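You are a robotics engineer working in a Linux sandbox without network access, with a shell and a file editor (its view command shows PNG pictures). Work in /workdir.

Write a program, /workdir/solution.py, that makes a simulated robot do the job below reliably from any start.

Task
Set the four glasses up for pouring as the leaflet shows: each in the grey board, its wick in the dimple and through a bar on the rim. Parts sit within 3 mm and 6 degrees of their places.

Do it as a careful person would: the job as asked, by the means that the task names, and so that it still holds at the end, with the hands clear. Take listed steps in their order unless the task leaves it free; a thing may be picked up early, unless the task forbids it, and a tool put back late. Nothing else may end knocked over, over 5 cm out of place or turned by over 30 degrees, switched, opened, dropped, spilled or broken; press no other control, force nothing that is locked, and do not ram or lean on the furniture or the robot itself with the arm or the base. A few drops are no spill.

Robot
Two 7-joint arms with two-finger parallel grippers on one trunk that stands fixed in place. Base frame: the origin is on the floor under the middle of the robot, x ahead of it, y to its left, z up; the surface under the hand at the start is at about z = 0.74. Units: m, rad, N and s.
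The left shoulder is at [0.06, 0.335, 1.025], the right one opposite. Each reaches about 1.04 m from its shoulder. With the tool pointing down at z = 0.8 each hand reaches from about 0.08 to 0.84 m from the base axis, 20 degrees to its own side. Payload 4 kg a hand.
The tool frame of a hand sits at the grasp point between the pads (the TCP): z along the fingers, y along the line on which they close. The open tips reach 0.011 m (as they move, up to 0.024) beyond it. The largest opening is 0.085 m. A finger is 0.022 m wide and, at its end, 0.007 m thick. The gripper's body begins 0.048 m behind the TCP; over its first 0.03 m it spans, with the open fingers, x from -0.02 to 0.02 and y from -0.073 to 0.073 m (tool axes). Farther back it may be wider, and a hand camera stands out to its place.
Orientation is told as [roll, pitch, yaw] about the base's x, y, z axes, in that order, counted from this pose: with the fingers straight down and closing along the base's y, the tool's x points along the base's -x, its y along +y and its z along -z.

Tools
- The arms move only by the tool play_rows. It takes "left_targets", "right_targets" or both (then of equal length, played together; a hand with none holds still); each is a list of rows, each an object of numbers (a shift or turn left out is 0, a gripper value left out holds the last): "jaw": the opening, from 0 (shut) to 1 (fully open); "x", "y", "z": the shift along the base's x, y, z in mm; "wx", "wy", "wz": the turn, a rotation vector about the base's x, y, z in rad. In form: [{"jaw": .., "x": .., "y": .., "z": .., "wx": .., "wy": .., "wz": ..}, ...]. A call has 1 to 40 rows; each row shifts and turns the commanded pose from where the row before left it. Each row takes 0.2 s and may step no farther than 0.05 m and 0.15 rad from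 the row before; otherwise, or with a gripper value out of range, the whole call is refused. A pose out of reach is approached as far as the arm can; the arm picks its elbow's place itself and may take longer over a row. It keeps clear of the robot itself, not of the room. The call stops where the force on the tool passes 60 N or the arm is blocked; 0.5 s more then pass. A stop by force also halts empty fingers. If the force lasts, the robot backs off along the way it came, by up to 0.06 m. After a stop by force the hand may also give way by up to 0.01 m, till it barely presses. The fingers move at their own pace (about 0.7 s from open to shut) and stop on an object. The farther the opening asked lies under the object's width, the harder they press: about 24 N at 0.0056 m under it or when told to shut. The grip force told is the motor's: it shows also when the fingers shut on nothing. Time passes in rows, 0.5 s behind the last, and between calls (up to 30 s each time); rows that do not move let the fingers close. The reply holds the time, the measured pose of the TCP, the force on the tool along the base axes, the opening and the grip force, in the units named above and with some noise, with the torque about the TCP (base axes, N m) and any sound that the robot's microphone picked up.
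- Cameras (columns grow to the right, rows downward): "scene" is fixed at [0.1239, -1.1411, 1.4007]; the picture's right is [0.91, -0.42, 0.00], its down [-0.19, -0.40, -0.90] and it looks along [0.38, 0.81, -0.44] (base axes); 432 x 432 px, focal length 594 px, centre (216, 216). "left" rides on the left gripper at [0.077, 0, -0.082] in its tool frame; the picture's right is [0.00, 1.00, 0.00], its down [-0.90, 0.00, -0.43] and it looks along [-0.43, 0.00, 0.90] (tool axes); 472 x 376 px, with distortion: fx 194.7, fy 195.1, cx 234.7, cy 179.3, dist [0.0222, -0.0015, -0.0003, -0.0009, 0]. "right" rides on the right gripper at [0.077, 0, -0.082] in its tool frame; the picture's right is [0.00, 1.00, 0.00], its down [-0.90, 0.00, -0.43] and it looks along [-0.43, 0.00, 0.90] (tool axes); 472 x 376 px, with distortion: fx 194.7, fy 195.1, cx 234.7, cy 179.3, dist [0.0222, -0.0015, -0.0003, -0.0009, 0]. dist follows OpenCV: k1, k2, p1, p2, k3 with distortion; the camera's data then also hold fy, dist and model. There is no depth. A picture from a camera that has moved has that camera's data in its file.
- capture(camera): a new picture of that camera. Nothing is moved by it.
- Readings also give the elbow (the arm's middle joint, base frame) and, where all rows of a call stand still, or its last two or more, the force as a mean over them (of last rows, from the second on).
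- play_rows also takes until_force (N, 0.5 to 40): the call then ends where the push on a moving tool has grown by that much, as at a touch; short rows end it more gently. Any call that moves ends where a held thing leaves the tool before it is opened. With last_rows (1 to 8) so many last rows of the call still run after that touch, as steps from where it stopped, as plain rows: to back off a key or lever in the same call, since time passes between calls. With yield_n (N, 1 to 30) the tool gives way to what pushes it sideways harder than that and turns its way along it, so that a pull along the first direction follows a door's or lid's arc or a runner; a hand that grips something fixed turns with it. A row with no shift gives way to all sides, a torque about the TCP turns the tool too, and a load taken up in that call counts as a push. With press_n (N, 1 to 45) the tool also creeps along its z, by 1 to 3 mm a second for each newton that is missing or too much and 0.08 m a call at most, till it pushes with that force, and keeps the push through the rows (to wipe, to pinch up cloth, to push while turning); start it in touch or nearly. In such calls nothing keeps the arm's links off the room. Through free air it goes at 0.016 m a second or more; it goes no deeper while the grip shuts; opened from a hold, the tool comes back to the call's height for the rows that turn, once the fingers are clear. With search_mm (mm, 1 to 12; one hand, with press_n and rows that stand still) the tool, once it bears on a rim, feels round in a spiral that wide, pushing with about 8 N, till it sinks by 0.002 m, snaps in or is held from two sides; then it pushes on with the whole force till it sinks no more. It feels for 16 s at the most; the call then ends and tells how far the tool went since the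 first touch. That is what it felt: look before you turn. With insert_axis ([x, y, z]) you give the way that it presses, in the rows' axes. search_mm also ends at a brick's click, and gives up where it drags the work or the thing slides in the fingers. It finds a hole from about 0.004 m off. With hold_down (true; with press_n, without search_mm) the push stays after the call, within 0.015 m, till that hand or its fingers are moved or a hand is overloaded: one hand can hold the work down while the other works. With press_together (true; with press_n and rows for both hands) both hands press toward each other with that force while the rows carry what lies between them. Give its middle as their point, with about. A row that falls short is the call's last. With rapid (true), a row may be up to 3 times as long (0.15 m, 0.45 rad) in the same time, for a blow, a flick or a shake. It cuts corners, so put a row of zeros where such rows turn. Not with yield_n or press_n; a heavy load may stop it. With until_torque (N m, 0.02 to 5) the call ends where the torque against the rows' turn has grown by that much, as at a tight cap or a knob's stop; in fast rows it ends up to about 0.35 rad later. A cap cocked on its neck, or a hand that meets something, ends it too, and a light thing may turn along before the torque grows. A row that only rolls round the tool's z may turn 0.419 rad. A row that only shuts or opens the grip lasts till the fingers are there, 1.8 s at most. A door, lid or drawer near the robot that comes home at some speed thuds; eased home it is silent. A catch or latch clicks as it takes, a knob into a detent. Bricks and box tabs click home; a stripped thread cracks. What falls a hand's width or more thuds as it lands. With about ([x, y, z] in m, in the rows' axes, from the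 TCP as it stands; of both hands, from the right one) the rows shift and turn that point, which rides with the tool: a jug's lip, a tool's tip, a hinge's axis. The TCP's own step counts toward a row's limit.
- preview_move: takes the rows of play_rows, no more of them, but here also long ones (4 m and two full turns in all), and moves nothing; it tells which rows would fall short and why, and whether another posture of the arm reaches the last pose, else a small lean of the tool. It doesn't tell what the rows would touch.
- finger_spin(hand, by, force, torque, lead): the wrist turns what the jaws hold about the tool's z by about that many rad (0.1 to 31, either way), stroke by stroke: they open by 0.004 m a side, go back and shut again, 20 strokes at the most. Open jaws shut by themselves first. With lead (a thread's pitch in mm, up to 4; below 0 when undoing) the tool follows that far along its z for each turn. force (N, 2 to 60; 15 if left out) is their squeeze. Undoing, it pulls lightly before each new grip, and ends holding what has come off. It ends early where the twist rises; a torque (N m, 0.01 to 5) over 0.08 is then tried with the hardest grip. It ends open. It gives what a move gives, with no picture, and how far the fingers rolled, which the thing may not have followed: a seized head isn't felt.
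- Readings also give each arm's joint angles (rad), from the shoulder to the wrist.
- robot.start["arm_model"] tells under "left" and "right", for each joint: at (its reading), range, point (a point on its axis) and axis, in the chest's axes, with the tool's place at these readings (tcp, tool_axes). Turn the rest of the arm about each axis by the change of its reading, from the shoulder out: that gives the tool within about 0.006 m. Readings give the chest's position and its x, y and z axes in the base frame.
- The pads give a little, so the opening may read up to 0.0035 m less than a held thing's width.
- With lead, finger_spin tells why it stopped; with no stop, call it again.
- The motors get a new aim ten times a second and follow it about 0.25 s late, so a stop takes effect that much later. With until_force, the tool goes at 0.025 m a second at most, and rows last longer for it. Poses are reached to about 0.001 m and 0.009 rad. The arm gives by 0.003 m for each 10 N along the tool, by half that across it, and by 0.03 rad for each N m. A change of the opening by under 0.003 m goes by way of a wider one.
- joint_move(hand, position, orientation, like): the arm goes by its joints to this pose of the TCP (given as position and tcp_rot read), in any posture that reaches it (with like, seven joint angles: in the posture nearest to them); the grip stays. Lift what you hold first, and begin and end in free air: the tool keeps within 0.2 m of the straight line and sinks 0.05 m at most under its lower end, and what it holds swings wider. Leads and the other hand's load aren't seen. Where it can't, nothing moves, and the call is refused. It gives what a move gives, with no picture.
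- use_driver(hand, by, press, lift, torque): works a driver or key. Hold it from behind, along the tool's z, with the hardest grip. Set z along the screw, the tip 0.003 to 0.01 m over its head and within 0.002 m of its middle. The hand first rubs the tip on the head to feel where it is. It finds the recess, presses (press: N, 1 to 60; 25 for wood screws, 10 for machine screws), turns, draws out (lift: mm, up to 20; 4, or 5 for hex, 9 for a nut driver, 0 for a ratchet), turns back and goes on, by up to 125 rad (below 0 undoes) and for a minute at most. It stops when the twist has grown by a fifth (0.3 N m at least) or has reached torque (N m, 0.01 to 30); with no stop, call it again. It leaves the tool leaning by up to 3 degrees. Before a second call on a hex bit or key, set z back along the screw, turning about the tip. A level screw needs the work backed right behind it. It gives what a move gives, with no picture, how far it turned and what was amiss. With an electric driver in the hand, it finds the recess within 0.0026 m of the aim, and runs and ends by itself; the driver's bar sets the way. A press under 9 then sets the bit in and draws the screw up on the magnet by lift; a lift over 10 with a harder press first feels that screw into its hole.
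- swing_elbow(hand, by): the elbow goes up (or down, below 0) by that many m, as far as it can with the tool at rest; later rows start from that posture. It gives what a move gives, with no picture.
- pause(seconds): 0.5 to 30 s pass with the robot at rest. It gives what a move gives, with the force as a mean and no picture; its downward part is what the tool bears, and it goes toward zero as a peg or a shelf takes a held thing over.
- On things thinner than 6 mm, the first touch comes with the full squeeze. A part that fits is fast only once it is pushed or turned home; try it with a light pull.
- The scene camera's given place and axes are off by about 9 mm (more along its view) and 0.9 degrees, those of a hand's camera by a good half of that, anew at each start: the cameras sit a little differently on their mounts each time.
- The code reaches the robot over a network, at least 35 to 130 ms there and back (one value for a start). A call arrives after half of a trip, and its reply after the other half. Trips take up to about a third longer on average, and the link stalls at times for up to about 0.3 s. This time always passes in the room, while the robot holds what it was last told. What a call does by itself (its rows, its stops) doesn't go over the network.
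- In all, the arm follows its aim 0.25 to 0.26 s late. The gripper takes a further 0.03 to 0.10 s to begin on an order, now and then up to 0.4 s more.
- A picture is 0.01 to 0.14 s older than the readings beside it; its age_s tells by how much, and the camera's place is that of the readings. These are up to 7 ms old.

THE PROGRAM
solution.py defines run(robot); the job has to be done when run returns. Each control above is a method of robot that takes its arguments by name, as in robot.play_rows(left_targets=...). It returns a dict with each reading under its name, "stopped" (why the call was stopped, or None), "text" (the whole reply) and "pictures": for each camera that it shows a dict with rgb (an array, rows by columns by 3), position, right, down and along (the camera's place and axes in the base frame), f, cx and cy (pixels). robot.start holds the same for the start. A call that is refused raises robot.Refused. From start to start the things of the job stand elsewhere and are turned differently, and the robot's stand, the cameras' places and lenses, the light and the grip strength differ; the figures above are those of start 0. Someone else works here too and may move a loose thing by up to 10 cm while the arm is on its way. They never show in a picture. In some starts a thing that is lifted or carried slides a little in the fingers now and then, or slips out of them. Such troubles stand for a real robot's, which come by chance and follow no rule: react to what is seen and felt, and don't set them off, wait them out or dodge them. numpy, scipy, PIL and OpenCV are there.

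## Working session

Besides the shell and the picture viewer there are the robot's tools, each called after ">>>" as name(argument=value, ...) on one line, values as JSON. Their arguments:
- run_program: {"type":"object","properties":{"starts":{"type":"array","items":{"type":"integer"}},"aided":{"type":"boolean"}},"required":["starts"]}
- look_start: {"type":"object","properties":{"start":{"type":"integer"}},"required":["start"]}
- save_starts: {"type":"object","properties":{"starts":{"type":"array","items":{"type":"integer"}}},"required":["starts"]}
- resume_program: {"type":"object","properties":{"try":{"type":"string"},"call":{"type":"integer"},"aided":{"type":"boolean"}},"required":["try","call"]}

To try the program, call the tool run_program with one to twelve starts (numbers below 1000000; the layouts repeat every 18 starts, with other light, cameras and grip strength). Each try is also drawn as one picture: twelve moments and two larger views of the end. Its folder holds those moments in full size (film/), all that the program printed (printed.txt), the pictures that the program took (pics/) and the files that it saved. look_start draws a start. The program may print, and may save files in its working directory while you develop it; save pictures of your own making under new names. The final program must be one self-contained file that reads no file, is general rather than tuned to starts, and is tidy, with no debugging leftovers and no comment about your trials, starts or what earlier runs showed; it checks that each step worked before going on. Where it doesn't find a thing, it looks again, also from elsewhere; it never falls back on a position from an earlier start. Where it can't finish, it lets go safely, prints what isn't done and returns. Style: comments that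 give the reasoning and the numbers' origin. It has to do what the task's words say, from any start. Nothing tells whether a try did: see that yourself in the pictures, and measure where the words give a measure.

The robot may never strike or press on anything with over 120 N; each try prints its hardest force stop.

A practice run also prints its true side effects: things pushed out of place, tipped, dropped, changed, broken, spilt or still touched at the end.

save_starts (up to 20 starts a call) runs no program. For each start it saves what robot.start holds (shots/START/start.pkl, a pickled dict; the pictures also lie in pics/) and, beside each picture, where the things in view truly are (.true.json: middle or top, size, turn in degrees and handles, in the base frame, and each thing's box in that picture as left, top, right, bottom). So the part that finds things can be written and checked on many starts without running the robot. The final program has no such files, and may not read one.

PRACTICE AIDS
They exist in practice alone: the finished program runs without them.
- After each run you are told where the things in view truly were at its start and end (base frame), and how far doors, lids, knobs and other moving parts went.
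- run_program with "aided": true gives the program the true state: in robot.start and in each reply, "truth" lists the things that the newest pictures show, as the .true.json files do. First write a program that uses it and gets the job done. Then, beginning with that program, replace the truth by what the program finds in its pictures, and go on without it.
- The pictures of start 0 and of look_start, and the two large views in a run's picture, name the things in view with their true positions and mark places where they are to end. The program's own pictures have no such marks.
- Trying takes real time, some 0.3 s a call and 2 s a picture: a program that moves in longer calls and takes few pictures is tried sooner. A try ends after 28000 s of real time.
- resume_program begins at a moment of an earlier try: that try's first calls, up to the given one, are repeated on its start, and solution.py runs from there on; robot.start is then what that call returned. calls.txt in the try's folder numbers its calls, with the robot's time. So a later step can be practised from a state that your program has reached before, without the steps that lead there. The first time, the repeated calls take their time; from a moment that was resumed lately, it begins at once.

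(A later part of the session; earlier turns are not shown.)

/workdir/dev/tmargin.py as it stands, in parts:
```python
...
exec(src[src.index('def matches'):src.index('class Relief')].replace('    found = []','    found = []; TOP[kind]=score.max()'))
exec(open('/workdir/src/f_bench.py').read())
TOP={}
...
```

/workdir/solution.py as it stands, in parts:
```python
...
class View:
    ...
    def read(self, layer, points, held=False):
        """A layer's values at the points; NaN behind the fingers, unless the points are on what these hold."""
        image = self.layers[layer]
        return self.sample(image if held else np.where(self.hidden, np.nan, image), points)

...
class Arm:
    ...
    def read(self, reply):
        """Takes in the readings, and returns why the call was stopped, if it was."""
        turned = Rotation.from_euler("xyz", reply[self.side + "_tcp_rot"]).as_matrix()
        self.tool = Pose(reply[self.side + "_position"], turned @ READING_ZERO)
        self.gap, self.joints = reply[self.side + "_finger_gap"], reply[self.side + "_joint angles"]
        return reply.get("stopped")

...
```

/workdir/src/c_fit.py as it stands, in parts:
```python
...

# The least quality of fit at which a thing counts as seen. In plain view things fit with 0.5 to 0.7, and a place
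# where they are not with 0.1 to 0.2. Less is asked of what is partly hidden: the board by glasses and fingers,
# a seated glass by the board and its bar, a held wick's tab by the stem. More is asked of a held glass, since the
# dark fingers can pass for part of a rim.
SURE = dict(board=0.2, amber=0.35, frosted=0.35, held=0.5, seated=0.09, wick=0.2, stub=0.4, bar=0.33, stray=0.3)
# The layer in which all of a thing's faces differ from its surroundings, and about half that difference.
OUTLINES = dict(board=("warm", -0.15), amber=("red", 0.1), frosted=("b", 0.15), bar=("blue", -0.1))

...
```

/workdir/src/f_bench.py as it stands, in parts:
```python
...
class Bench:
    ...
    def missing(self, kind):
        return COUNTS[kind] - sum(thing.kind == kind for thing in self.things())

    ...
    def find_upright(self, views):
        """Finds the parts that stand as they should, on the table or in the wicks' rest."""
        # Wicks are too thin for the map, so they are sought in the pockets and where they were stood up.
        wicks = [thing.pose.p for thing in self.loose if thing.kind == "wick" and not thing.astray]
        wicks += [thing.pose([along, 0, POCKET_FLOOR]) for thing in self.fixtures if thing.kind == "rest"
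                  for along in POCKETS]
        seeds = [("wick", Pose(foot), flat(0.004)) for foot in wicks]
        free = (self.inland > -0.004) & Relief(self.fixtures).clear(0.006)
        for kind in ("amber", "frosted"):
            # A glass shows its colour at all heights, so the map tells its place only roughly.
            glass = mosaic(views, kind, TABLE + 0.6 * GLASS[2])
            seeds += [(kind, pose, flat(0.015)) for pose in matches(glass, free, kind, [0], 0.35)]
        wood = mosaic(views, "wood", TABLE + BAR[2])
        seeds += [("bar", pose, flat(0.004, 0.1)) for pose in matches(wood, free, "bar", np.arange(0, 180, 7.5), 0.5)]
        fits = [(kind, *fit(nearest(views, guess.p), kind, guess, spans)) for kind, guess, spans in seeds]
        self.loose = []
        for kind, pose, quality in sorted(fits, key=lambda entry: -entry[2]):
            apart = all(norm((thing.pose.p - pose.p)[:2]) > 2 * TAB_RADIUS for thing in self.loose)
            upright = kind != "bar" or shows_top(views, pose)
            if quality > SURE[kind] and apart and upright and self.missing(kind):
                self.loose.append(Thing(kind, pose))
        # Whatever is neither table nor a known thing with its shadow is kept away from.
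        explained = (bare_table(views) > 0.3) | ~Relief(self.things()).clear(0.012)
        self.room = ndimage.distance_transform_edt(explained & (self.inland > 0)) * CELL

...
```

```bash
cd /workdir; cat src/h_hand.py src/d_stray.py
```

```text
# ----------------------------------------------------------------------------------------------- handling parts

# Where the right hand can lean far to all sides, and where both hands reach.
WORK_PLACES = dict(right=(0.62, -0.25), left=(0.55, 0.0))


class Hand:
    """Moves among the things on the bench, and picks up, carries and puts down one part at a time."""

    def __init__(self, arm, bench):
        self.arm, self.bench = arm, bench
        self.held = self.grasp = self.in_hand = None

    @property
    def foot(self):
        """Where the held part's foot is."""
        return self.arm.tool(self.in_hand.p)

    def planner(self, *but):
        return Planner(self.arm, self.bench.things(*but))

    def righting_move(self, thing):
        """Considers a dozen spots, 45 mm apart, round this hand's work place."""
        spots = []
        for spot in self.bench.free_spots(thing, np.r_[WORK_PLACES[self.arm.side], TABLE]):
            if len(spots) < 12 and all(norm(spot - other) > 0.045 for other in spots):
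                spots.append(spot)
        return self.planner(thing).righting_move(thing, spots)

    def way_to(self, goal, gap):
        """Poses that lead to goal, or to as low above it as is safe.

        A load goes low, and round things rather than over them, so that it would fall little and on nothing.
        """
        start = self.arm.tool
        relief, points = Relief(self.bench.things(self.held)), hand_points(round(max(gap or 0, self.arm.gap), 3))
        detours = [(0.5, 0)]
        if self.held:
            points = np.vstack([points] + [self.in_hand(piece) for piece in pieces(self.held.kind)])
            detours = itertools.product((0.3, 0.8), (0, -0.06, 0.06, -0.12, 0.12))
        across = np.cross(UP, goal.p - start.p) / (norm((goal.p - start.p)[:2]) + 0.02)
        ways = []
        for share, aside in detours:
            via = between(start, goal, share).shifted(across * aside)
            if self.held:
                via.p[2] = min(start.p[2], goal.p[2])
            # A load may slide by almost 3 cm before it leaves the fingers.
            way = arch([start] + course(start, via, 0.015) + course(via, goal, 0.015), points, relief,
                       0.03 if self.held else 0.02)
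            places = np.array([pose.p for pose in way])
            cells = tuple(cell_of(places).T)
            if aside == 0 or (self.bench.room[cells][1:-1].min() > 0.03 and max(map(self.arm.stretch, way)) < REACH):
                # The cost is the mean height; being over things counts as 6 cm more, a detour as a fifth of its width.
                over_things = 1 - np.mean(relief.clear(0.02)[cells])
                ways.append((places[:, 2].mean() + 0.06 * over_things + 0.2 * abs(aside), way))
        return min(ways, key=cost_of)[1]

    def travel(self, goal, gap=None):
        """The arm picks its own posture, and may wind itself against a joint's stop; going home unwinds it."""
        for unwind in (False, True):
            if unwind:
                self.arm.go_home()
            way = self.way_to(goal, gap)
            self.arm.move(*way, gap=gap)
            # After a long way the arm lags by a few millimetres, which the measured steps that follow take out.
            if norm(self.arm.tool.p - way[-1].p) > 0.006:
                self.arm.move(way[-1])
            if norm(self.arm.tool.p - way[-1].p) < 0.008:
                return
        raise Trouble("the arm fell short of its goal")

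    def look_from(self, eye, azimuth=0, lean=LOOKING_DOWN):
        """A picture from that place, or from as near as the arm reaches."""
        arm, R = self.arm, attitude(azimuth, lean)
        tool = Pose(eye - R @ CAMERA, R)
        while not FOLDED < arm.stretch(tool) < REACH - 0.01:
            inward = (arm.shoulder - tool(-UP * WRIST)) * [0.01, 0.01, 0]
            tool = tool.shifted(inward * np.sign(arm.stretch(tool) - FOLDED))
        self.travel(tool)
        return arm.look()

    def refind(self, thing, span):
        """Measures a part anew from where the hand stands, and tells how far it has moved."""
        if self.arm.table_colour is None:       # the left hand goes by what the right camera has just measured
            return 0
        spans = flat(span, 0.2 if thing.kind == "bar" or thing.astray else 0)
        model = stray_probes if thing.astray else upright_probes
        pose, quality = fit([self.arm.look()], thing.kind, thing.pose, spans, model=model)
        if quality < SURE["stray" if thing.astray else thing.kind]:
            raise Trouble(f"the {NAMES[thing.kind]} is not where it was")
        before, thing.pose = thing.middle, pose
        return norm(thing.middle - before)

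    def pick(self, thing, grasp):
        """Someone may move the part at any time, so it is measured from above and again between the fingers."""
        arm, name = self.arm, NAMES[thing.kind]
        self.travel((thing.pose @ grasp.tool).shifted(UP * APPROACH), gap=grasp.opening)
        # A stray part's height is known to 6 mm only, so it seems to shift as the camera moves.
        steady, span = 0.008 if thing.astray else 0.004, 0.008 if thing.kind == "wick" else 0.012
        if self.refind(thing, span) > steady and self.refind(thing, span) > 0.4 * steady:
            raise Trouble(f"the {name} is being moved")
        target = thing.pose @ grasp.tool
        arm.move(Pose([*target.p[:2], arm.tool.p[2]], target.R))
        if arm.move(target.shifted(UP * 0.002), touch=5):
            raise Trouble(f"the fingers met something on their way to the {name}")
        if self.refind(thing, 0.003 if thing.astray else span) > steady:
            raise Trouble(f"the {name} is being moved")
        arm.steer(np.zeros(3), (thing.pose @ grasp.tool).p)
        arm.grip(0)
        # The closing fingers centre and square the part between them.
        planned = grasp.tool.inverse()
        self.held, self.grasp = thing, grasp
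        self.in_hand = Pose(arm.tool.inverse()(thing.pose.p) * [1, 0, 1] + planned.p * Y, planned.R)
        self.check_hold()
        # A glass weighs 1 N. What takes much more is caught somewhere, or is something else.
        if arm.shift(UP * 0.025, step=0.008, touch=6 if thing.astray else None):
            self.held = None
            arm.move(target)
            arm.grip(grasp.opening)
            raise Trouble(f"the {name} does not come free")
        self.check_hold()

    def holding(self):
        """Shut on nothing, the opening reads 0."""
        return self.held and self.arm.gap > 0.4 * min(self.grasp.width, WICK[0])

    def check_hold(self):
        """The pads give, so the opening reads up to 3.5 mm under the part's width."""
        if not (self.holding() and -0.004 < self.arm.gap - self.grasp.width < 0.003):
            raise Trouble(f"the {NAMES[self.held.kind]} is not held as it should be")

    def look_at_load(self, limit):
        """Measures how the held part lies in the fingers; more than limit of sliding calls for a new grip."""
        self.check_hold()
        view, kind = self.arm.look(), self.held.kind
        expected = view.tool @ self.in_hand
        if kind in ORDER:
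            # The search covers the 3 cm that a glass can slide before its rim leaves the pads.
            pose, quality = fit([view], kind, expected.shifted(-UP * 0.012), [0.008, 0.001, 0.018, 0, 0, 0], held=True)
        elif kind == "wick":
            # Tab and bar are too small to tell their distance, so a slide downward shows as a shift across.
            pose, quality = fit([view], kind, expected, [0.006, 0.003, 0, 0, 0, 0], held=True)
        else:
            pose, quality = fit([view], kind, expected, [0.006, 0, 0, 0, 0, 0], held=True, model=outline_probes)
        if quality < SURE["held" if kind in ORDER else kind]:
            raise Trouble(f"the {NAMES[kind]} has shifted in the fingers")
        if kind != "bar":       # a bar was measured better while it lay on the table
            self.in_hand = view.tool.inverse() @ pose
        if norm(pose.p - expected.p) > limit:
            raise Trouble(f"the {NAMES[kind]} has slid in the fingers")
        return view

    def carry(self, pose):
        self.travel(pose @ self.in_hand.inverse())
        self.check_hold()

    def descend(self, foot, force):
        """Brings the held part's foot over that point and down to it, where nothing should be in its way."""
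        self.arm.steer(self.in_hand.p, np.r_[foot[:2], self.foot[2]])
        if self.arm.shift(foot - self.foot, step=0.004, touch=force):
            raise Trouble(f"the {NAMES[self.held.kind]} met something on its way down")
        self.arm.steer(self.in_hand.p, foot)

    def touch_down(self, height, force, step):
        """Lowers the held part till it touches, and tells how far above height its foot then seems to be.

        It feels down to 12 mm under height, in case the part has been pushed up in the fingers.
        """
        if not self.arm.shift(UP * (height - 0.012 - self.foot[2]), step=step, touch=force):
            raise Trouble(f"the {NAMES[self.held.kind]} meets no ground")
        self.check_hold()
        return self.foot[2] - height

    def release(self):
        """Opens by 4 mm a side, which fits between neighbours, and rises clear of a wick's end."""
        self.held.pose = self.arm.tool @ self.in_hand
        self.arm.grip(min(self.grasp.width + 0.008, FULL_GAP))
        self.held = None
        self.arm.shift(UP * 0.055)

    def put_on_table(self, goal):
        """Lowers the load till it touches, wherever it may have slid to in the fingers."""
        thing = self.held
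        self.travel(goal @ self.in_hand.inverse())
        self.arm.shift(UP * (TABLE - self.arm.tool.p[2]), step=0.002, touch=2.5)
        self.release()
        thing.pose = goal

    def let_go(self):
        """Frees the hand after trouble: a part that is still held goes to the nearest free spot of the table."""
        if self.held:
            self.arm.rest()     # fingers that have lost their load need this long to shut
        if self.holding():
            lie = Pose(R=(self.arm.tool @ self.in_hand).R)
            height = -lie(np.vstack(pieces(self.held.kind)))[:, 2].min()
            goals = [goal for spot in self.bench.free_spots(self.held, self.foot)[:20]
                     for goal in all_round(lie.shifted(spot + UP * height))]
            cost, goal = self.planner(self.held).easiest_goal(self.grasp, goals, self.foot)
            try:
                if cost < np.inf:
                    self.put_on_table(goal)
            except Trouble as trouble:
                print("Setback:", trouble)
        if self.holding():
            self.arm.shift(UP * (TABLE - self.arm.tool.p[2]), step=0.003, touch=3)
            self.release()
        self.held = None


# --------------------------------------------------------------------------------------- parts that have fallen

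TRACES = dict(amber="amber", frosted="frosted", wick="stem", bar="wood")      # the layer that shows each kind
# The attitudes in which a part comes to rest on level ground. A wick lies on its tab's edge and its end.
LIES = dict(amber=[turn(Y * tip * DEG) for tip in (0, 90, 180)],
            wick=[turn(Y * tip * DEG) for tip in (0, 93.6)],
            bar=[turn(X * tip * DEG) for tip in (0, 90, 180, 270)])
LIES["frosted"] = LIES["amber"]


def hunches(views, kind, known, allowed, low, high, pitch):
    """Poses between the corners low and high, best first, in which the part fills a place that looks like it.

    Each view votes for or against each voxel, unless a known thing or the floor shows there.
    """
    voxels = grid(*[np.arange(start, end, pitch, dtype=np.float32) for start, end in zip(low, high)])
    clouds = [thing.pose(piece) for thing in known for piece in pieces(thing.kind)]
    table, votes = CELLS[allowed ^ ndimage.binary_erosion(allowed)] + UP * TABLE, 0
    for view in views:
        telling = view.covered([table], 0) & ~view.covered(clouds, 2) & ~view.hidden
        votes = votes + np.nan_to_num(view.sample((2 * view.layers[TRACES[kind]] - 1) * telling, voxels))
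    votes *= allowed[tuple(np.moveaxis(cell_of(voxels), -1, 0))]
    spots, size = voxels[votes > 1.2], np.array(SIZES[kind])        # it takes two views to fix a place
    if len(spots) < 5:
        return []
    # Any two such voxels may lie on the part's long axis. A pose scores the mean vote within the part's core.
    random = np.random.default_rng(0)
    first, second = spots[random.integers(len(spots), size=(2, 500000))]
    pairs = np.flatnonzero(abs(norm(second - first) / size.max() - 0.6) < 0.4)[:30000]
    along = unit(second[pairs] - first[pairs])
    across = unit(np.cross(along, random.normal(size=along.shape)))
    turns = np.roll(np.stack([along, across, np.cross(along, across)], -1), size.argmax(), -1)
    middles = (first[pairs] + second[pairs]) / 2 + along * random.normal(0, 0.15 * size.max(), (len(pairs), 1))
    core = grid(*[np.linspace(-0.45, 0.45, 9) * side if side == size.max() else [-0.3 * side, 0.3 * side]
                  for side in size]).reshape(-1, 3)
    places = (middles[:, None] + core @ turns.transpose(0, 2, 1) - low) / pitch
    scores = ndimage.map_coordinates(votes, np.moveaxis(places, -1, 0), order=1, mode="grid-constant", cval=-1).mean(1)
    return [Pose(middles[i], turns[i]) @ Pose(-UP * size[2] / 2) for i in np.argsort(-scores)[:16] if scores[i] > 0.4]


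def grounded(kind, middle, R):
    """The pose of a part with that attitude whose middle is over that point of the table."""
    pose = Pose(middle, R) @ Pose(-UP * SIZES[kind][2] / 2)
    return pose.shifted(UP * (TABLE - pose(np.vstack(pieces(kind)))[:, 2].min()))


def settle(kind, pose):
    """The pose made exact where it is nearly one of rest, since the fingertips must pass 1 mm over the table.

    Nearly means within what a free fit may be off: 7 mm in height and 10 degrees, less for the long wick.
    """
    middle, R = pose(UP * SIZES[kind][2] / 2), pose.R
    if kind != "bar":       # round about its axis, so its y may be laid level
        R = turn(UP * np.arctan2(R[1, 2], R[0, 2])) @ turn(Y * pose.tilt)
    for lie in LIES[kind]:
        level = Pose(R=R @ lie.T)
        resting = Thing(kind, grounded(kind, middle, turn(UP * level.yaw) @ lie))
        if level.tilt < (6 if kind == "wick" else 10) * DEG and abs(resting.middle[2] - middle[2]) < 0.007:
            return resting.pose
    return Pose(middle, R) @ Pose(-UP * SIZES[kind][2] / 2)


def ways_up(kind, pose):
    """A hunch only tells where the long axis lies. A glass has a heavy foot, and does not land on its rim."""
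    turns = [pose.R @ turn(X * tip * DEG) for tip in range(0, 360, 90 if kind == "bar" else 180)]
    if kind in ORDER:
        turns = [np.eye(3)] + [R for R in turns if R[2, 2] > -0.4]
    return [Pose(Thing(kind, pose).middle, R) @ Pose(-UP * SIZES[kind][2] / 2) for R in turns]


def fit_stray(views, kind, guesses):
    """The best of many fits in all six freedoms, and its quality. The probes follow the pose from pass to pass."""
    fits = [(pose, 0) for guess in guesses for pose in ways_up(kind, guess)][:16]
    for keep, shift in ((len(fits), 0.008), (4, 0.005), (2, 0.003)):
        spans = [shift] * 3 + [shift / (0.08 if kind == "wick" else 0.02)] * 3      # turns that move its ends as far
        fits = sorted((fit(views, kind, pose, spans, model=stray_probes) for pose, _ in fits[:keep]),
                      key=lambda entry: -entry[1])
    return fits[0]
```

```bash
cd /workdir; python3 - <<'E'
import re
p='src/c_fit.py'; s=open(p).read()
old=s[s.index("# The least quality of fit"):s.index("# The layer in which all of a thing's faces")]
new='''# The least quality of fit at which a thing counts as seen. In plain view things fit with 0.5 to 0.7, and a place
# where they are not with 0.1 to 0.2. Less is asked of what is partly hidden: the board by glasses and fingers,
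# a seated glass by the board and its bar, a held wick's tab by the stem. More is asked of a held glass, since the
# dark fingers can pass for part of a rim, and of a wick that is sought standing, since a lying one's tab shows too.
SURE = dict(board=0.2, amber=0.35, frosted=0.35, held=0.5, seated=0.09, wick=0.2, standing=0.3, stub=0.4, bar=0.33,
            stray=0.3)
'''
s=s.replace(old,new); open(p,'w').write(s)
p='src/f_bench.py'; s=open(p).read()
old='''            if quality > SURE[kind] and apart and upright and self.missing(kind):
'''
new='''            if quality > SURE["standing" if kind == "wick" else kind] and apart and upright and self.missing(kind):
'''
assert old in s
s=s.replace(old,new); open(p,'w').write(s)
E
./build.sh; diff solution.py old/cand_040.py; awk 'length>120' solution.py | wc -l; python3 -c "import solution"; python3 -m pyflakes solution.py 2>&1 | head; ls dev; cat build.sh
```

```text
1598 solution.py
290,292c290,291
< # dark fingers can pass for part of a rim, and of a wick that is sought standing, since a lying one's tab shows too.
< SURE = dict(board=0.2, amber=0.35, frosted=0.35, held=0.5, seated=0.09, wick=0.2, standing=0.3, stub=0.4, bar=0.33,
<             stray=0.3)
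---
> # dark fingers can pass for part of a rim.
> SURE = dict(board=0.2, amber=0.35, frosted=0.35, held=0.5, seated=0.09, wick=0.2, stub=0.4, bar=0.33, stray=0.3)
953c952
<             if quality > SURE["standing" if kind == "wick" else kind] and apart and upright and self.missing(kind):
---
>             if quality > SURE[kind] and apart and upright and self.missing(kind):
0
python3.13: No module named pyflakes
aid1.py
aid2.py
cam0.py
core1.py
data.py
ed.py
held.py
hooks.py
lg.sh
lib0.py
lib1.py
mkcases.py
plain.py
play.py
seq.py
sheet.py
st.sh
stat1.py
t1.py
t2.py
t209.py
t211.py
t220.py
t3.py
t411.py
t415.py
t415b.py
t501.py
tb2.py
tbar.py
tbar3.py
tbias.py
tboard.py
tcal.py
tcal2.py
tcases.py
tcmd.py
tcol.py
tend.py
tequal.py
tfit.py
tg.py
thang.py
theld.py
tinv.py
tleaf.py
tmargin.py
tmargin2.py
tmargin3.py
tq.py
treach.py
trest.py
tright.py
tslot.py
tstem.py
tstray.py
tsurv.py
tw.py
vis1.py
vw.py
#!/bin/bash
# build.sh [dev [python line]]
cd /workdir; cat src/*.py > solution.py
[ "$1" = dev ] && cat dev/hooks.py >> solution.py && echo "$2" >> solution.py
python3 -m py_compile solution.py && wc -l solution.py
```

```bash
cd /workdir; cp solution.py old/cand_042.py
```

```text
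(no output)
```

>>> run_program(starts=[700,701,702,703,704,705,706,707,708,709,710,711])

```text
start 700: the program ran to its end; ended at 766 s after 480 calls; force stops 0; side effects: none; picture: runs/042_start700/film.png
truly, at the start (base frame, m): amber glass middle [0.605, 0.104, 0.769], turned -148.0 degrees; tabbed wick middle [0.573, -0.223, 0.795], turned -110.0 degrees; wick bar middle [0.779, -0.239, 0.747], turned 49.0 degrees; frosted glass middle [0.538, -0.026, 0.769], turned -41.0 degrees; tabbed wick middle [0.559, -0.263, 0.795], turned -110.0 degrees; wick bar middle [0.749, -0.411, 0.747], turned 169.0 degrees; frosted glass middle [0.699, 0.08, 0.769], turned -174.0 degrees; tabbed wick middle [0.544, -0.302, 0.795], turned -110.0 degrees; wick bar middle [0.841, -0.491, 0.747], turned 11.0 degrees; amber glass middle [0.781, -0.043, 0.769], turned 170.0 degrees; tabbed wick middle [0.53, -0.342, 0.795], turned -110.0 degrees; wick bar middle [0.598, -0.479, 0.747], turned 171.0 degrees; wick rest middle [0.551, -0.282, 0.746], turned -110.0 degrees; pouring board middle [0.68, -0.17, 0.752], turned -90.0 degrees; leaflet middle [0.932, -0.208, 0.873], turned -92.0 degrees
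truly, at the end (base frame, m): amber glass middle [0.681, -0.291, 0.781], turned -103.0 degrees; tabbed wick middle [0.681, -0.049, 0.803], turned -169.0 degrees; wick bar middle [0.68, -0.291, 0.811], turned -180.0 degrees; frosted glass middle [0.68, -0.13, 0.781], turned 4.0 degrees; tabbed wick middle [0.681, -0.13, 0.803], turned -169.0 degrees; wick bar middle [0.681, -0.05, 0.811], turned 180.0 degrees; frosted glass middle [0.68, -0.211, 0.781], turned -129.0 degrees; tabbed wick middle [0.68, -0.212, 0.803], turned -169.0 degrees; wick bar middle [0.68, -0.211, 0.811], turned 0.0 degrees; amber glass middle [0.68, -0.049, 0.781], turned 171.0 degrees; tabbed wick middle [0.681, -0.291, 0.803], turned -110.0 degrees; wick bar middle [0.68, -0.131, 0.811], turned -180.0 degrees; wick rest middle [0.551, -0.282, 0.746], turned -110.0 degrees; pouring board middle [0.68, -0.17, 0.752], turned -90.0 degrees
All four glasses are set up.

start 701: the program ran to its end; ended at 1051 s after 654 calls; force stops 0; side effects: none; picture: runs/042_start701/film.png
truly, at the start (base frame, m): amber glass middle [0.498, 0.053, 0.769], turned 132.0 degrees; tabbed wick middle [0.554, -0.184, 0.795], turned -98.0 degrees; wick bar middle [0.659, -0.521, 0.747], turned -120.0 degrees; frosted glass middle [0.535, -0.07, 0.769], turned -109.0 degrees; tabbed wick middle [0.548, -0.225, 0.795], turned -98.0 degrees; wick bar middle [0.548, -0.522, 0.747], turned -11.0 degrees; frosted glass middle [0.595, 0.034, 0.769], turned 129.0 degrees; tabbed wick middle [0.542, -0.267, 0.795], turned -98.0 degrees; wick bar middle [0.517, -0.416, 0.747], turned 150.0 degrees; amber glass middle [0.741, 0.033, 0.769], turned 76.0 degrees; tabbed wick middle [0.536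, -0.308, 0.795], turned -98.0 degrees; wick bar middle [0.777, -0.21, 0.747], turned -118.0 degrees; wick rest middle [0.545, -0.246, 0.746], turned -98.0 degrees; gift tray middle [0.652, 0.325, 0.755], turned -90.0 degrees; pouring board middle [0.68, -0.22, 0.752], turned -90.0 degrees
truly, at the end (base frame, m): amber glass middle [0.681, -0.34, 0.781], turned 177.0 degrees; tabbed wick middle [0.682, -0.1, 0.803], turned -161.0 degrees; wick bar middle [0.681, -0.34, 0.811], turned -180.0 degrees; frosted glass middle [0.68, -0.18, 0.781], turned -67.0 degrees; tabbed wick middle [0.68, -0.18, 0.803], turned -40.0 degrees; wick bar middle [0.68, -0.26, 0.811], turned 0.0 degrees; frosted glass middle [0.679, -0.26, 0.781], turned 173.0 degrees; tabbed wick middle [0.682, -0.34, 0.803], turned -130.0 degrees; wick bar middle [0.682, -0.1, 0.811], turned 180.0 degrees; amber glass middle [0.681, -0.1, 0.781], turned 75.0 degrees; tabbed wick middle [0.679, -0.26, 0.803], turned -120.0 degrees; wick bar middle [0.68, -0.18, 0.811], turned 180.0 degrees; wick rest middle [0.545, -0.247, 0.746], turned -98.0 degrees; pouring board middle [0.68, -0.22, 0.752], turned -90.0 degrees
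Setback: the frosted glass is not where it was
Setback: stopped in row 9 (right hand): the held thing left the tool; the commanded pose is now the measured one
All four glasses are set up.

start 702: the program ran to its end; ended at 1006 s after 622 calls; force stops 0; side effects: none; picture: runs/042_start702/film.png
truly, at the start (base frame, m): amber glass middle [0.575, 0.211, 0.769], turned -14.0 degrees; tabbed wick middle [0.577, -0.096, 0.795], turned -77.0 degrees; wick bar middle [0.615, -0.353, 0.747], turned -116.0 degrees; frosted glass middle [0.595, -0.002, 0.769], turned 153.0 degrees; tabbed wick middle [0.587, -0.137, 0.795], turned -77.0 degrees; wick bar middle [0.525, -0.341, 0.747], turned 103.0 degrees; frosted glass middle [0.696, 0.104, 0.769], turned -132.0 degrees; tabbed wick middle [0.596, -0.178, 0.795], turned -77.0 degrees; wick bar middle [0.596, -0.444, 0.747], turned 122.0 degrees; amber glass middle [0.842, -0.06, 0.769], turned 80.0 degrees; tabbed wick middle [0.605, -0.219, 0.795], turned -77.0 degrees; wick bar middle [0.853, -0.334, 0.747], turned 94.0 degrees; wick rest middle [0.591, -0.157, 0.746], turned -77.0 degrees; pouring board middle [0.73, -0.12, 0.752], turned -90.0 degrees; gift tray middle [0.702, 0.425, 0.755], turned -90.0 degrees
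truly, at the end (base frame, m): amber glass middle [0.73, -0.241, 0.781], turned 32.0 degrees; tabbed wick middle [0.73, 0.0, 0.804], turned -36.0 degrees; wick bar middle [0.729, 0.001, 0.811], turned -180.0 degrees; frosted glass middle [0.73, -0.08, 0.781], turned -162.0 degrees; tabbed wick middle [0.73, -0.08, 0.803], turned -48.0 degrees; wick bar middle [0.73, -0.16, 0.811], turned -180.0 degrees; frosted glass middle [0.729, -0.16, 0.781], turned -85.0 degrees; tabbed wick middle [0.73, -0.161, 0.803], turned -47.0 degrees; wick bar middle [0.73, -0.24, 0.811], turned -180.0 degrees; amber glass middle [0.73, 0.0, 0.781], turned 78.0 degrees; tabbed wick middle [0.73, -0.241, 0.803], turned -78.0 degrees; wick bar middle [0.73, -0.081, 0.811], turned 180.0 degrees; wick rest middle [0.591, -0.157, 0.746], turned -77.0 degrees; pouring board middle [0.73, -0.12, 0.752], turned -90.0 degrees
Setback: the amber glass has slid in the fingers
Setback: the wick is not held as it should be
Setback: stopped in row 1 (right hand): the held thing left the tool; the commanded pose is now the measured one
Setback: the bar does not settle on the rim
All four glasses are set up.

start 703: the program ran to its end; ended at 716 s after 450 calls; force stops 0; side effects: none; picture: runs/042_start703/film.png
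truly, at the start (base frame, m): amber glass middle [0.532, -0.015, 0.769], turned -136.0 degrees; tabbed wick middle [0.505, -0.181, 0.795], turned -83.0 degrees; wick bar middle [0.499, -0.38, 0.747], turned -163.0 degrees; frosted glass middle [0.487, 0.091, 0.769], turned -91.0 degrees; tabbed wick middle [0.51, -0.223, 0.795], turned -83.0 degrees; wick bar middle [0.542, -0.469, 0.747], turned 53.0 degrees; frosted glass middle [0.502, -0.104, 0.769], turned 3.0 degrees; tabbed wick middle [0.515, -0.265, 0.795], turned -83.0 degrees; wick bar middle [0.446, -0.3, 0.747], turned 90.0 degrees; amber glass middle [0.624, 0.004, 0.769], turned 149.0 degrees; tabbed wick middle [0.52, -0.306, 0.795], turned -83.0 degrees; wick bar middle [0.44, -0.484, 0.747], turned 40.0 degrees; wick rest middle [0.512, -0.244, 0.746], turned -83.0 degrees; pouring board middle [0.63, -0.22, 0.752], turned -90.0 degrees; gift tray middle [0.602, 0.325, 0.755], turned -90.0 degrees; leaflet middle [0.879, -0.148, 0.873], turned -75.0 degrees
truly, at the end (base frame, m): amber glass middle [0.631, -0.34, 0.781], turned -90.0 degrees; tabbed wick middle [0.629, -0.101, 0.803], turned -41.0 degrees; wick bar middle [0.629, -0.101, 0.811], turned -180.0 degrees; frosted glass middle [0.63, -0.26, 0.781], turned -46.0 degrees; tabbed wick middle [0.629, -0.179, 0.803], turned -41.0 degrees; wick bar middle [0.63, -0.26, 0.811], turned 0.0 degrees; frosted glass middle [0.629, -0.18, 0.781], turned -12.0 degrees; tabbed wick middle [0.629, -0.26, 0.803], turned -41.0 degrees; wick bar middle [0.628, -0.18, 0.811], turned 180.0 degrees; amber glass middle [0.629, -0.1, 0.781], turned 149.0 degrees; tabbed wick middle [0.631, -0.34, 0.803], turned -82.0 degrees; wick bar middle [0.63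, -0.34, 0.811], turned 0.0 degrees; wick rest middle [0.512, -0.244, 0.746], turned -83.0 degrees; pouring board middle [0.63, -0.22, 0.752], turned -90.0 degrees; gift tray middle [0.602, 0.325, 0.755], turned -90.0 degrees
All four glasses are set up.

start 704: the program ran to its end; ended at 680 s after 444 calls; force stops 0; side effects: none; picture: runs/042_start704/film.png
truly, at the start (base frame, m): amber glass middle [0.728, -0.107, 0.769], turned -159.0 degrees; tabbed wick middle [0.457, -0.123, 0.795], turned -70.0 degrees; wick bar middle [0.629, -0.546, 0.747], turned -143.0 degrees; frosted glass middle [0.624, 0.078, 0.769], turned -116.0 degrees; tabbed wick middle [0.472, -0.162, 0.795], turned -70.0 degrees; wick bar middle [0.72, -0.487, 0.747], turned -131.0 degrees; frosted glass middle [0.467, -0.027, 0.769], turned 116.0 degrees; tabbed wick middle [0.486, -0.201, 0.795], turned -70.0 degrees; wick bar middle [0.53, -0.336, 0.747], turned -110.0 degrees; amber glass middle [0.526, 0.067, 0.769], turned -76.0 degrees; tabbed wick middle [0.501, -0.241, 0.795], turned -70.0 degrees; wick bar middle [0.601, -0.471, 0.747], turned 159.0 degrees; wick rest middle [0.479, -0.182, 0.746], turned -70.0 degrees; pouring board middle [0.63, -0.22, 0.752], turned -90.0 degrees; gift tray middle [0.602, 0.325, 0.755], turned -90.0 degrees
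truly, at the end (base frame, m): amber glass middle [0.631, -0.1, 0.781], turned -159.0 degrees; tabbed wick middle [0.631, -0.1, 0.803], turned -41.0 degrees; wick bar middle [0.63, -0.342, 0.811], turned -180.0 degrees; frosted glass middle [0.63, -0.261, 0.781], turned -71.0 degrees; tabbed wick middle [0.629, -0.18, 0.804], turned -40.0 degrees; wick bar middle [0.63, -0.262, 0.811], turned 180.0 degrees; frosted glass middle [0.629, -0.181, 0.781], turned 161.0 degrees; tabbed wick middle [0.63, -0.262, 0.803], turned -41.0 degrees; wick bar middle [0.631, -0.101, 0.811], turned 180.0 degrees; amber glass middle [0.63, -0.34, 0.781], turned -31.0 degrees; tabbed wick middle [0.63, -0.341, 0.803], turned -70.0 degrees; wick bar middle [0.629, -0.182, 0.811], turned 180.0 degrees; wick rest middle [0.479, -0.182, 0.746], turned -70.0 degrees; pouring board middle [0.63, -0.22, 0.752], turned -90.0 degrees; gift tray middle [0.602, 0.325, 0.755], turned -90.0 degrees
All four glasses are set up.

start 705: the program ran to its end; ended at 881 s after 525 calls; force stops 0; side effects: none; picture: runs/042_start705/film.png
truly, at the start (base frame, m): amber glass middle [0.756, 0.033, 0.769], turned -109.0 degrees; tabbed wick middle [0.591, -0.262, 0.795], turned -90.0 degrees; wick bar middle [0.516, -0.298, 0.747], turned 8.0 degrees; frosted glass middle [0.486, -0.062, 0.769], turned 63.0 degrees; tabbed wick middle [0.591, -0.304, 0.795], turned -90.0 degrees; wick bar middle [0.569, -0.5, 0.747], turned -96.0 degrees; frosted glass middle [0.573, -0.055, 0.769], turned 146.0 degrees; tabbed wick middle [0.59, -0.346, 0.795], turned -90.0 degrees; wick bar middle [0.699, -0.464, 0.747], turned 67.0 degrees; amber glass middle [0.505, 0.028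, 0.769], turned -117.0 degrees; tabbed wick middle [0.59, -0.388, 0.795], turned -90.0 degrees; wick bar middle [0.72, -0.553, 0.747], turned 14.0 degrees; gift tray middle [0.652, 0.325, 0.755], turned -90.0 degrees; wick rest middle [0.59, -0.325, 0.746], turned -90.0 degrees; pouring board middle [0.68, -0.22, 0.752], turned -90.0 degrees
truly, at the end (base frame, m): amber glass middle [0.68, -0.1, 0.781], turned -123.0 degrees; tabbed wick middle [0.681, -0.1, 0.803], turned -45.0 degrees; wick bar middle [0.68, -0.1, 0.811], turned 0.0 degrees; frosted glass middle [0.681, -0.26, 0.781], turned 72.0 degrees; tabbed wick middle [0.68, -0.18, 0.803], turned -46.0 degrees; wick bar middle [0.68, -0.341, 0.811], turned 180.0 degrees; frosted glass middle [0.68, -0.181, 0.781], turned -168.0 degrees; tabbed wick middle [0.681, -0.261, 0.803], turned -46.0 degrees; wick bar middle [0.68, -0.18, 0.811], turned 0.0 degrees; amber glass middle [0.681, -0.341, 0.781], turned -76.0 degrees; tabbed wick middle [0.681, -0.341, 0.803], turned -90.0 degrees; wick bar middle [0.68, -0.261, 0.811], turned 0.0 degrees; wick rest middle [0.59, -0.325, 0.746], turned -90.0 degrees; pouring board middle [0.68, -0.22, 0.752], turned -90.0 degrees
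Setback: stopped in row 7 (right hand): the held thing left the tool; the commanded pose is now the measured one
All four glasses are set up.

start 706: the program ran to its end; ended at 864 s after 530 calls; force stops 0; side effects: none; picture: runs/042_start706/film.png
truly, at the start (base frame, m): amber glass middle [0.501, -0.011, 0.769], turned 166.0 degrees; tabbed wick middle [0.499, -0.086, 0.795], turned -87.0 degrees; wick bar middle [0.439, -0.15, 0.747], turned -78.0 degrees; frosted glass middle [0.637, 0.049, 0.769], turned -3.0 degrees; tabbed wick middle [0.501, -0.128, 0.795], turned -87.0 degrees; wick bar middle [0.734, -0.508, 0.747], turned -23.0 degrees; frosted glass middle [0.454, 0.123, 0.769], turned -136.0 degrees; tabbed wick middle [0.503, -0.17, 0.795], turned -87.0 degrees; wick bar middle [0.603, -0.402, 0.747], turned -21.0 degrees; amber glass middle [0.832, 0.045, 0.769], turned 137.0 degrees; tabbed wick middle [0.505, -0.212, 0.795], turned -87.0 degrees; wick bar middle [0.687, -0.416, 0.747], turned 77.0 degrees; wick rest middle [0.502, -0.149, 0.746], turned -87.0 degrees; pouring board middle [0.63, -0.17, 0.752], turned -90.0 degrees; gift tray middle [0.602, 0.375, 0.755], turned -90.0 degrees; leaflet middle [0.848, -0.223, 0.873], turned -95.0 degrees
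truly, at the end (base frame, m): amber glass middle [0.631, -0.05, 0.781], turned 138.0 degrees; tabbed wick middle [0.63, -0.05, 0.804], turned -43.0 degrees; wick bar middle [0.629, -0.051, 0.811], turned 0.0 degrees; frosted glass middle [0.63, -0.131, 0.781], turned 71.0 degrees; tabbed wick middle [0.631, -0.131, 0.803], turned -42.0 degrees; wick bar middle [0.63, -0.291, 0.811], turned 0.0 degrees; frosted glass middle [0.631, -0.211, 0.781], turned -90.0 degrees; tabbed wick middle [0.631, -0.292, 0.803], turned -75.0 degrees; wick bar middle [0.63, -0.131, 0.811], turned 0.0 degrees; amber glass middle [0.63, -0.291, 0.781], turned -119.0 degrees; tabbed wick middle [0.631, -0.211, 0.803], turned -133.0 degrees; wick bar middle [0.631, -0.211, 0.811], turned 180.0 degrees; wick rest middle [0.502, -0.149, 0.746], turned -87.0 degrees; pouring board middle [0.63, -0.17, 0.752], turned -90.0 degrees; gift tray middle [0.602, 0.375, 0.755], turned -90.0 degrees; leaflet middle [0.848, -0.223, 0.873], turned -95.0 degrees
Setback: the amber glass is not where it was
All four glasses are set up.

start 707: the program ran to its end; ended at 835 s after 540 calls; force stops 0; side effects: none; picture: runs/042_start707/film.png
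truly, at the start (base frame, m): amber glass middle [0.478, -0.006, 0.769], turned -94.0 degrees; tabbed wick middle [0.46, -0.115, 0.795], turned -74.0 degrees; wick bar middle [0.688, -0.406, 0.747], turned 11.0 degrees; frosted glass middle [0.481, 0.197, 0.769], turned 164.0 degrees; tabbed wick middle [0.471, -0.155, 0.795], turned -74.0 degrees; wick bar middle [0.541, -0.471, 0.747], turned -65.0 degrees; frosted glass middle [0.605, 0.12, 0.769], turned 35.0 degrees; tabbed wick middle [0.483, -0.195, 0.795], turned -74.0 degrees; wick bar middle [0.504, -0.335, 0.747], turned 138.0 degrees; amber glass middle [0.689, 0.146, 0.769], turned 12.0 degrees; tabbed wick middle [0.495, -0.235, 0.795], turned -74.0 degrees; wick bar middle [0.623, -0.349, 0.747], turned -96.0 degrees; gift tray middle [0.602, 0.425, 0.755], turned -90.0 degrees; wick rest middle [0.477, -0.175, 0.746], turned -74.0 degrees; pouring board middle [0.63, -0.12, 0.752], turned -90.0 degrees; purple wax rose middle [0.82, 0.38, 0.759], turned -90.0 degrees
truly, at the end (base frame, m): amber glass middle [0.631, 0.0, 0.781], turned -94.0 degrees; tabbed wick middle [0.631, 0.001, 0.803], turned -43.0 degrees; wick bar middle [0.629, -0.079, 0.811], turned 0.0 degrees; frosted glass middle [0.63, -0.16, 0.781], turned -151.0 degrees; tabbed wick middle [0.63, -0.08, 0.803], turned -43.0 degrees; wick bar middle [0.63, -0.24, 0.811], turned 0.0 degrees; frosted glass middle [0.63, -0.08, 0.781], turned 80.0 degrees; tabbed wick middle [0.63, -0.16, 0.803], turned -44.0 degrees; wick bar middle [0.63, 0.0, 0.811], turned -180.0 degrees; amber glass middle [0.631, -0.24, 0.781], turned 27.0 degrees; wick bar middle [0.631, -0.16, 0.811], turned -180.0 degrees; wick rest middle [0.477, -0.175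, 0.746], turned -74.0 degrees; pouring board middle [0.63, -0.12, 0.752], turned -90.0 degrees; gift tray middle [0.602, 0.425, 0.755], turned -90.0 degrees
Setback: the amber glass is not where it was
All four glasses are set up.

start 708: the program ran to its end; ended at 879 s after 547 calls; force stops 0; side effects: none; picture: runs/042_start708/film.png
truly, at the start (base frame, m): amber glass middle [0.569, 0.14, 0.769], turned -23.0 degrees; tabbed wick middle [0.62, -0.191, 0.795], turned -103.0 degrees; wick bar middle [0.729, -0.412, 0.747], turned 3.0 degrees; frosted glass middle [0.592, -0.028, 0.769], turned -52.0 degrees; tabbed wick middle [0.61, -0.232, 0.795], turned -103.0 degrees; wick bar middle [0.847, -0.346, 0.747], turned -78.0 degrees; frosted glass middle [0.69, 0.097, 0.769], turned 174.0 degrees; tabbed wick middle [0.601, -0.273, 0.795], turned -103.0 degrees; wick bar middle [0.61, -0.445, 0.747], turned 134.0 degrees; amber glass middle [0.886, 0.122, 0.769], turned -131.0 degrees; tabbed wick middle [0.592, -0.314, 0.795], turned -103.0 degrees; wick bar middle [0.53, -0.389, 0.747], turned -106.0 degrees; gift tray middle [0.702, 0.375, 0.755], turned -90.0 degrees; wick rest middle [0.606, -0.252, 0.746], turned -103.0 degrees; pouring board middle [0.73, -0.17, 0.752], turned -90.0 degrees
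truly, at the end (base frame, m): amber glass middle [0.73, -0.05, 0.781], turned -24.0 degrees; tabbed wick middle [0.73, -0.05, 0.803], turned -163.0 degrees; wick bar middle [0.73, -0.051, 0.811], turned 0.0 degrees; frosted glass middle [0.731, -0.13, 0.781], turned -7.0 degrees; tabbed wick middle [0.73, -0.13, 0.803], turned -163.0 degrees; wick bar middle [0.73, -0.13, 0.811], turned 0.0 degrees; frosted glass middle [0.729, -0.21, 0.781], turned -138.0 degrees; tabbed wick middle [0.73, -0.29, 0.803], turned -102.0 degrees; wick bar middle [0.729, -0.211, 0.811], turned 180.0 degrees; amber glass middle [0.73, -0.29, 0.781], turned -113.0 degrees; tabbed wick middle [0.729, -0.211, 0.803], turned -131.0 degrees; wick bar middle [0.729, -0.291, 0.811], turned -180.0 degrees; wick rest middle [0.606, -0.252, 0.746], turned -103.0 degrees; pouring board middle [0.73, -0.17, 0.752], turned -90.0 degrees
Setback: the frosted glass has slid in the fingers
All four glasses are set up.

start 709: the program ran to its end; ended at 754 s after 480 calls; force stops 0; side effects: none; picture: runs/042_start709/film.png
truly, at the start (base frame, m): amber glass middle [0.547, 0.066, 0.769], turned -150.0 degrees; tabbed wick middle [0.554, -0.142, 0.795], turned -104.0 degrees; wick bar middle [0.649, -0.373, 0.747], turned 79.0 degrees; frosted glass middle [0.659, 0.183, 0.769], turned -65.0 degrees; tabbed wick middle [0.544, -0.183, 0.795], turned -104.0 degrees; wick bar middle [0.526, -0.384, 0.747], turned -2.0 degrees; frosted glass middle [0.57, 0.197, 0.769], turned 179.0 degrees; tabbed wick middle [0.534, -0.224, 0.795], turned -104.0 degrees; wick bar middle [0.831, -0.357, 0.747], turned -17.0 degrees; amber glass middle [0.695, 0.097, 0.769],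 turned -125.0 degrees; tabbed wick middle [0.524, -0.265, 0.795], turned -104.0 degrees; wick bar middle [0.576, -0.462, 0.747], turned 19.0 degrees; gift tray middle [0.652, 0.425, 0.755], turned -90.0 degrees; wick rest middle [0.539, -0.203, 0.746], turned -104.0 degrees; pouring board middle [0.68, -0.12, 0.752], turned -90.0 degrees; purple wax rose middle [0.87, 0.38, 0.759], turned -90.0 degrees
truly, at the end (base frame, m): amber glass middle [0.68, 0.001, 0.781], turned -149.0 degrees; tabbed wick middle [0.68, 0.001, 0.803], turned -164.0 degrees; wick bar middle [0.679, -0.16, 0.811], turned 0.0 degrees; frosted glass middle [0.679, -0.16, 0.781], turned -19.0 degrees; tabbed wick middle [0.68, -0.079, 0.803], turned -164.0 degrees; wick bar middle [0.679, -0.08, 0.811], turned 0.0 degrees; frosted glass middle [0.68, -0.08, 0.781], turned -135.0 degrees; tabbed wick middle [0.68, -0.24, 0.803], turned -104.0 degrees; wick bar middle [0.68, 0.0, 0.811], turned 0.0 degrees; amber glass middle [0.679, -0.24, 0.781], turned -125.0 degrees; tabbed wick middle [0.679, -0.16, 0.803], turned -133.0 degrees; wick bar middle [0.679, -0.24, 0.811], turned 1.0 degrees; wick rest middle [0.539, -0.203, 0.746], turned -104.0 degrees; pouring board middle [0.68, -0.12, 0.752], turned -90.0 degrees; gift tray middle [0.652, 0.425, 0.755], turned -90.0 degrees
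Setback: the bar is not where it was
All four glasses are set up.

start 710: the program ran to its end; ended at 809 s after 508 calls; force stops 0; side effects: none; picture: runs/042_start710/film.png
truly, at the start (base frame, m): amber glass middle [0.514, 0.097, 0.769], turned -6.0 degrees; tabbed wick middle [0.537, -0.087, 0.795], turned -96.0 degrees; wick bar middle [0.485, -0.316, 0.747], turned -177.0 degrees; frosted glass middle [0.691, 0.108, 0.769], turned -167.0 degrees; tabbed wick middle [0.533, -0.129, 0.795], turned -96.0 degrees; wick bar middle [0.627, -0.439, 0.747], turned -173.0 degrees; frosted glass middle [0.611, 0.173, 0.769], turned 38.0 degrees; tabbed wick middle [0.528, -0.171, 0.795], turned -96.0 degrees; wick bar middle [0.734, -0.426, 0.747], turned 133.0 degrees; amber glass middle [0.778, 0.146, 0.769], turned -60.0 degrees; tabbed wick middle [0.524, -0.213, 0.795], turned -96.0 degrees; wick bar middle [0.626, -0.343, 0.747], turned -166.0 degrees; wick rest middle [0.53, -0.15, 0.746], turned -96.0 degrees; pouring board middle [0.63, -0.12, 0.752], turned -90.0 degrees; gift tray middle [0.602, 0.425, 0.755], turned -90.0 degrees; leaflet middle [0.893, -0.145, 0.873], turned -96.0 degrees
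truly, at the end (base frame, m): amber glass middle [0.631, 0.0, 0.781], turned -6.0 degrees; tabbed wick middle [0.631, 0.0, 0.803], turned -40.0 degrees; wick bar middle [0.631, 0.001, 0.811], turned 180.0 degrees; frosted glass middle [0.631, -0.081, 0.781], turned -122.0 degrees; tabbed wick middle [0.63, -0.081, 0.804], turned -38.0 degrees; wick bar middle [0.63, -0.16, 0.811], turned 180.0 degrees; frosted glass middle [0.631, -0.16, 0.781], turned 78.0 degrees; tabbed wick middle [0.631, -0.16, 0.804], turned -169.0 degrees; wick bar middle [0.631, -0.24, 0.811], turned 180.0 degrees; amber glass middle [0.63, -0.241, 0.781], turned -31.0 degrees; tabbed wick middle [0.631, -0.241, 0.803], turned -100.0 degrees; wick bar middle [0.63, -0.08, 0.811], turned 180.0 degrees; wick rest middle [0.532, -0.149, 0.746], turned -97.0 degrees; pouring board middle [0.63, -0.12, 0.752], turned -90.0 degrees; gift tray middle [0.602, 0.425, 0.755], turned -90.0 degrees
Setback: the wick has slid in the fingers
All four glasses are set up.

start 711: the program ran to its end; ended at 724 s after 480 calls; force stops 0; side effects: none; picture: runs/042_start711/film.png
truly, at the start (base frame, m): amber glass middle [0.433, -0.258, 0.769], turned 89.0 degrees; tabbed wick middle [0.5, -0.234, 0.795], turned -88.0 degrees; wick bar middle [0.557, -0.443, 0.747], turned -65.0 degrees; frosted glass middle [0.51, 0.043, 0.769], turned -167.0 degrees; tabbed wick middle [0.501, -0.276, 0.795], turned -88.0 degrees; wick bar middle [0.759, -0.587, 0.747], turned 28.0 degrees; frosted glass middle [0.496, -0.1, 0.769], turned -117.0 degrees; tabbed wick middle [0.503, -0.318, 0.795], turned -88.0 degrees; wick bar middle [0.656, -0.529, 0.747], turned 163.0 degrees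; amber glass middle [0.632, 0.061, 0.769], turned 122.0 degrees; tabbed wick middle [0.504, -0.36, 0.795], turned -88.0 degrees; wick bar middle [0.727, -0.319, 0.747], turned -89.0 degrees; wick rest middle [0.502, -0.297, 0.746], turned -88.0 degrees; pouring board middle [0.63, -0.22, 0.752], turned -90.0 degrees; gift tray middle [0.602, 0.325, 0.755], turned -90.0 degrees; purple wax rose middle [0.82, 0.28, 0.759], turned -90.0 degrees
truly, at the end (base frame, m): amber glass middle [0.631, -0.341, 0.781], turned 133.0 degrees; tabbed wick middle [0.631, -0.1, 0.804], turned -44.0 degrees; wick bar middle [0.63, -0.1, 0.811], turned 0.0 degrees; frosted glass middle [0.629, -0.261, 0.781], turned -121.0 degrees; tabbed wick middle [0.63, -0.181, 0.803], turned -42.0 degrees; wick bar middle [0.629, -0.261, 0.811], turned 0.0 degrees; frosted glass middle [0.63, -0.181, 0.781], turned -72.0 degrees; wick bar middle [0.63, -0.181, 0.811], turned 180.0 degrees; amber glass middle [0.631, -0.1, 0.781], turned 123.0 degrees; tabbed wick middle [0.631, -0.341, 0.804], turned -87.0 degrees; wick bar middle [0.63, -0.341, 0.811], turned 0.0 degrees; wick rest middle [0.502, -0.297, 0.746], turned -88.0 degrees; pouring board middle [0.63, -0.22, 0.752], turned -90.0 degrees; gift tray middle [0.602, 0.325, 0.755], turned -90.0 degrees
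All four glasses are set up.
```

```bash
cd /workdir; cat dev/seq.py; ls runs/042_start707 runs/042_start707/film; ls runs/042_start707/pics | tail -20; ls runs/042_start711/pics | tail -20
```

```text
import sys,glob,json,cv2,numpy as np
run=sys.argv[1]
fs=sorted(glob.glob(f'/workdir/runs/{run}/pics/*_right.png'))
if len(sys.argv)==2:
    for f in fs:
        j=json.load(open(f[:-4]+'.json')); print(f.split('/')[-1][:3],(np.array(j['position'])*1e3).round().astype(int).tolist(),end=' | ')
else:
    ims=[]
    for n in sys.argv[2:]:
        im=cv2.imread(f'/workdir/runs/{run}/pics/{int(n):03d}_right.png')[90:340,110:360]; im=cv2.resize(im,None,fx=1.5,fy=1.5); cv2.putText(im,n,(4,18),0,.6,(0,255,0),2); ims.append(im)
    while len(ims)%4: ims.append(ims[0]*0)
    cv2.imwrite('/workdir/v/a.png',np.vstack([np.hstack(ims[i:i+4]) for i in range(0,len(ims),4)]))
runs/042_start707:
calls.txt
film
film.png
pics
printed.txt
solution.py

runs/042_start707/film:
00_0s.png
01_28s.png
02_79s.png
03_102s.png
04_142s.png
05_204s.png
06_254s.png
07_355s.png
08_438s.png
09_541s.png
10_753s.png
11_835s.png
560_right.json
560_right.png
564_right.json
564_right.png
567_right.json
567_right.png
570_right.json
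570_right.png
573_right.json
573_right.png
576_right.json
576_right.png
579_right.json
579_right.png
582_right.json
582_right.png
585_right.json
585_right.png
588_right.json
588_right.png
499_right.json
499_right.png
502_right.json
502_right.png
505_right.json
505_right.png
508_right.json
508_right.png
511_right.json
511_right.png
514_right.json
514_right.png
517_right.json
517_right.png
520_right.json
520_right.png
524_right.json
524_right.png
527_right.json
527_right.png
```

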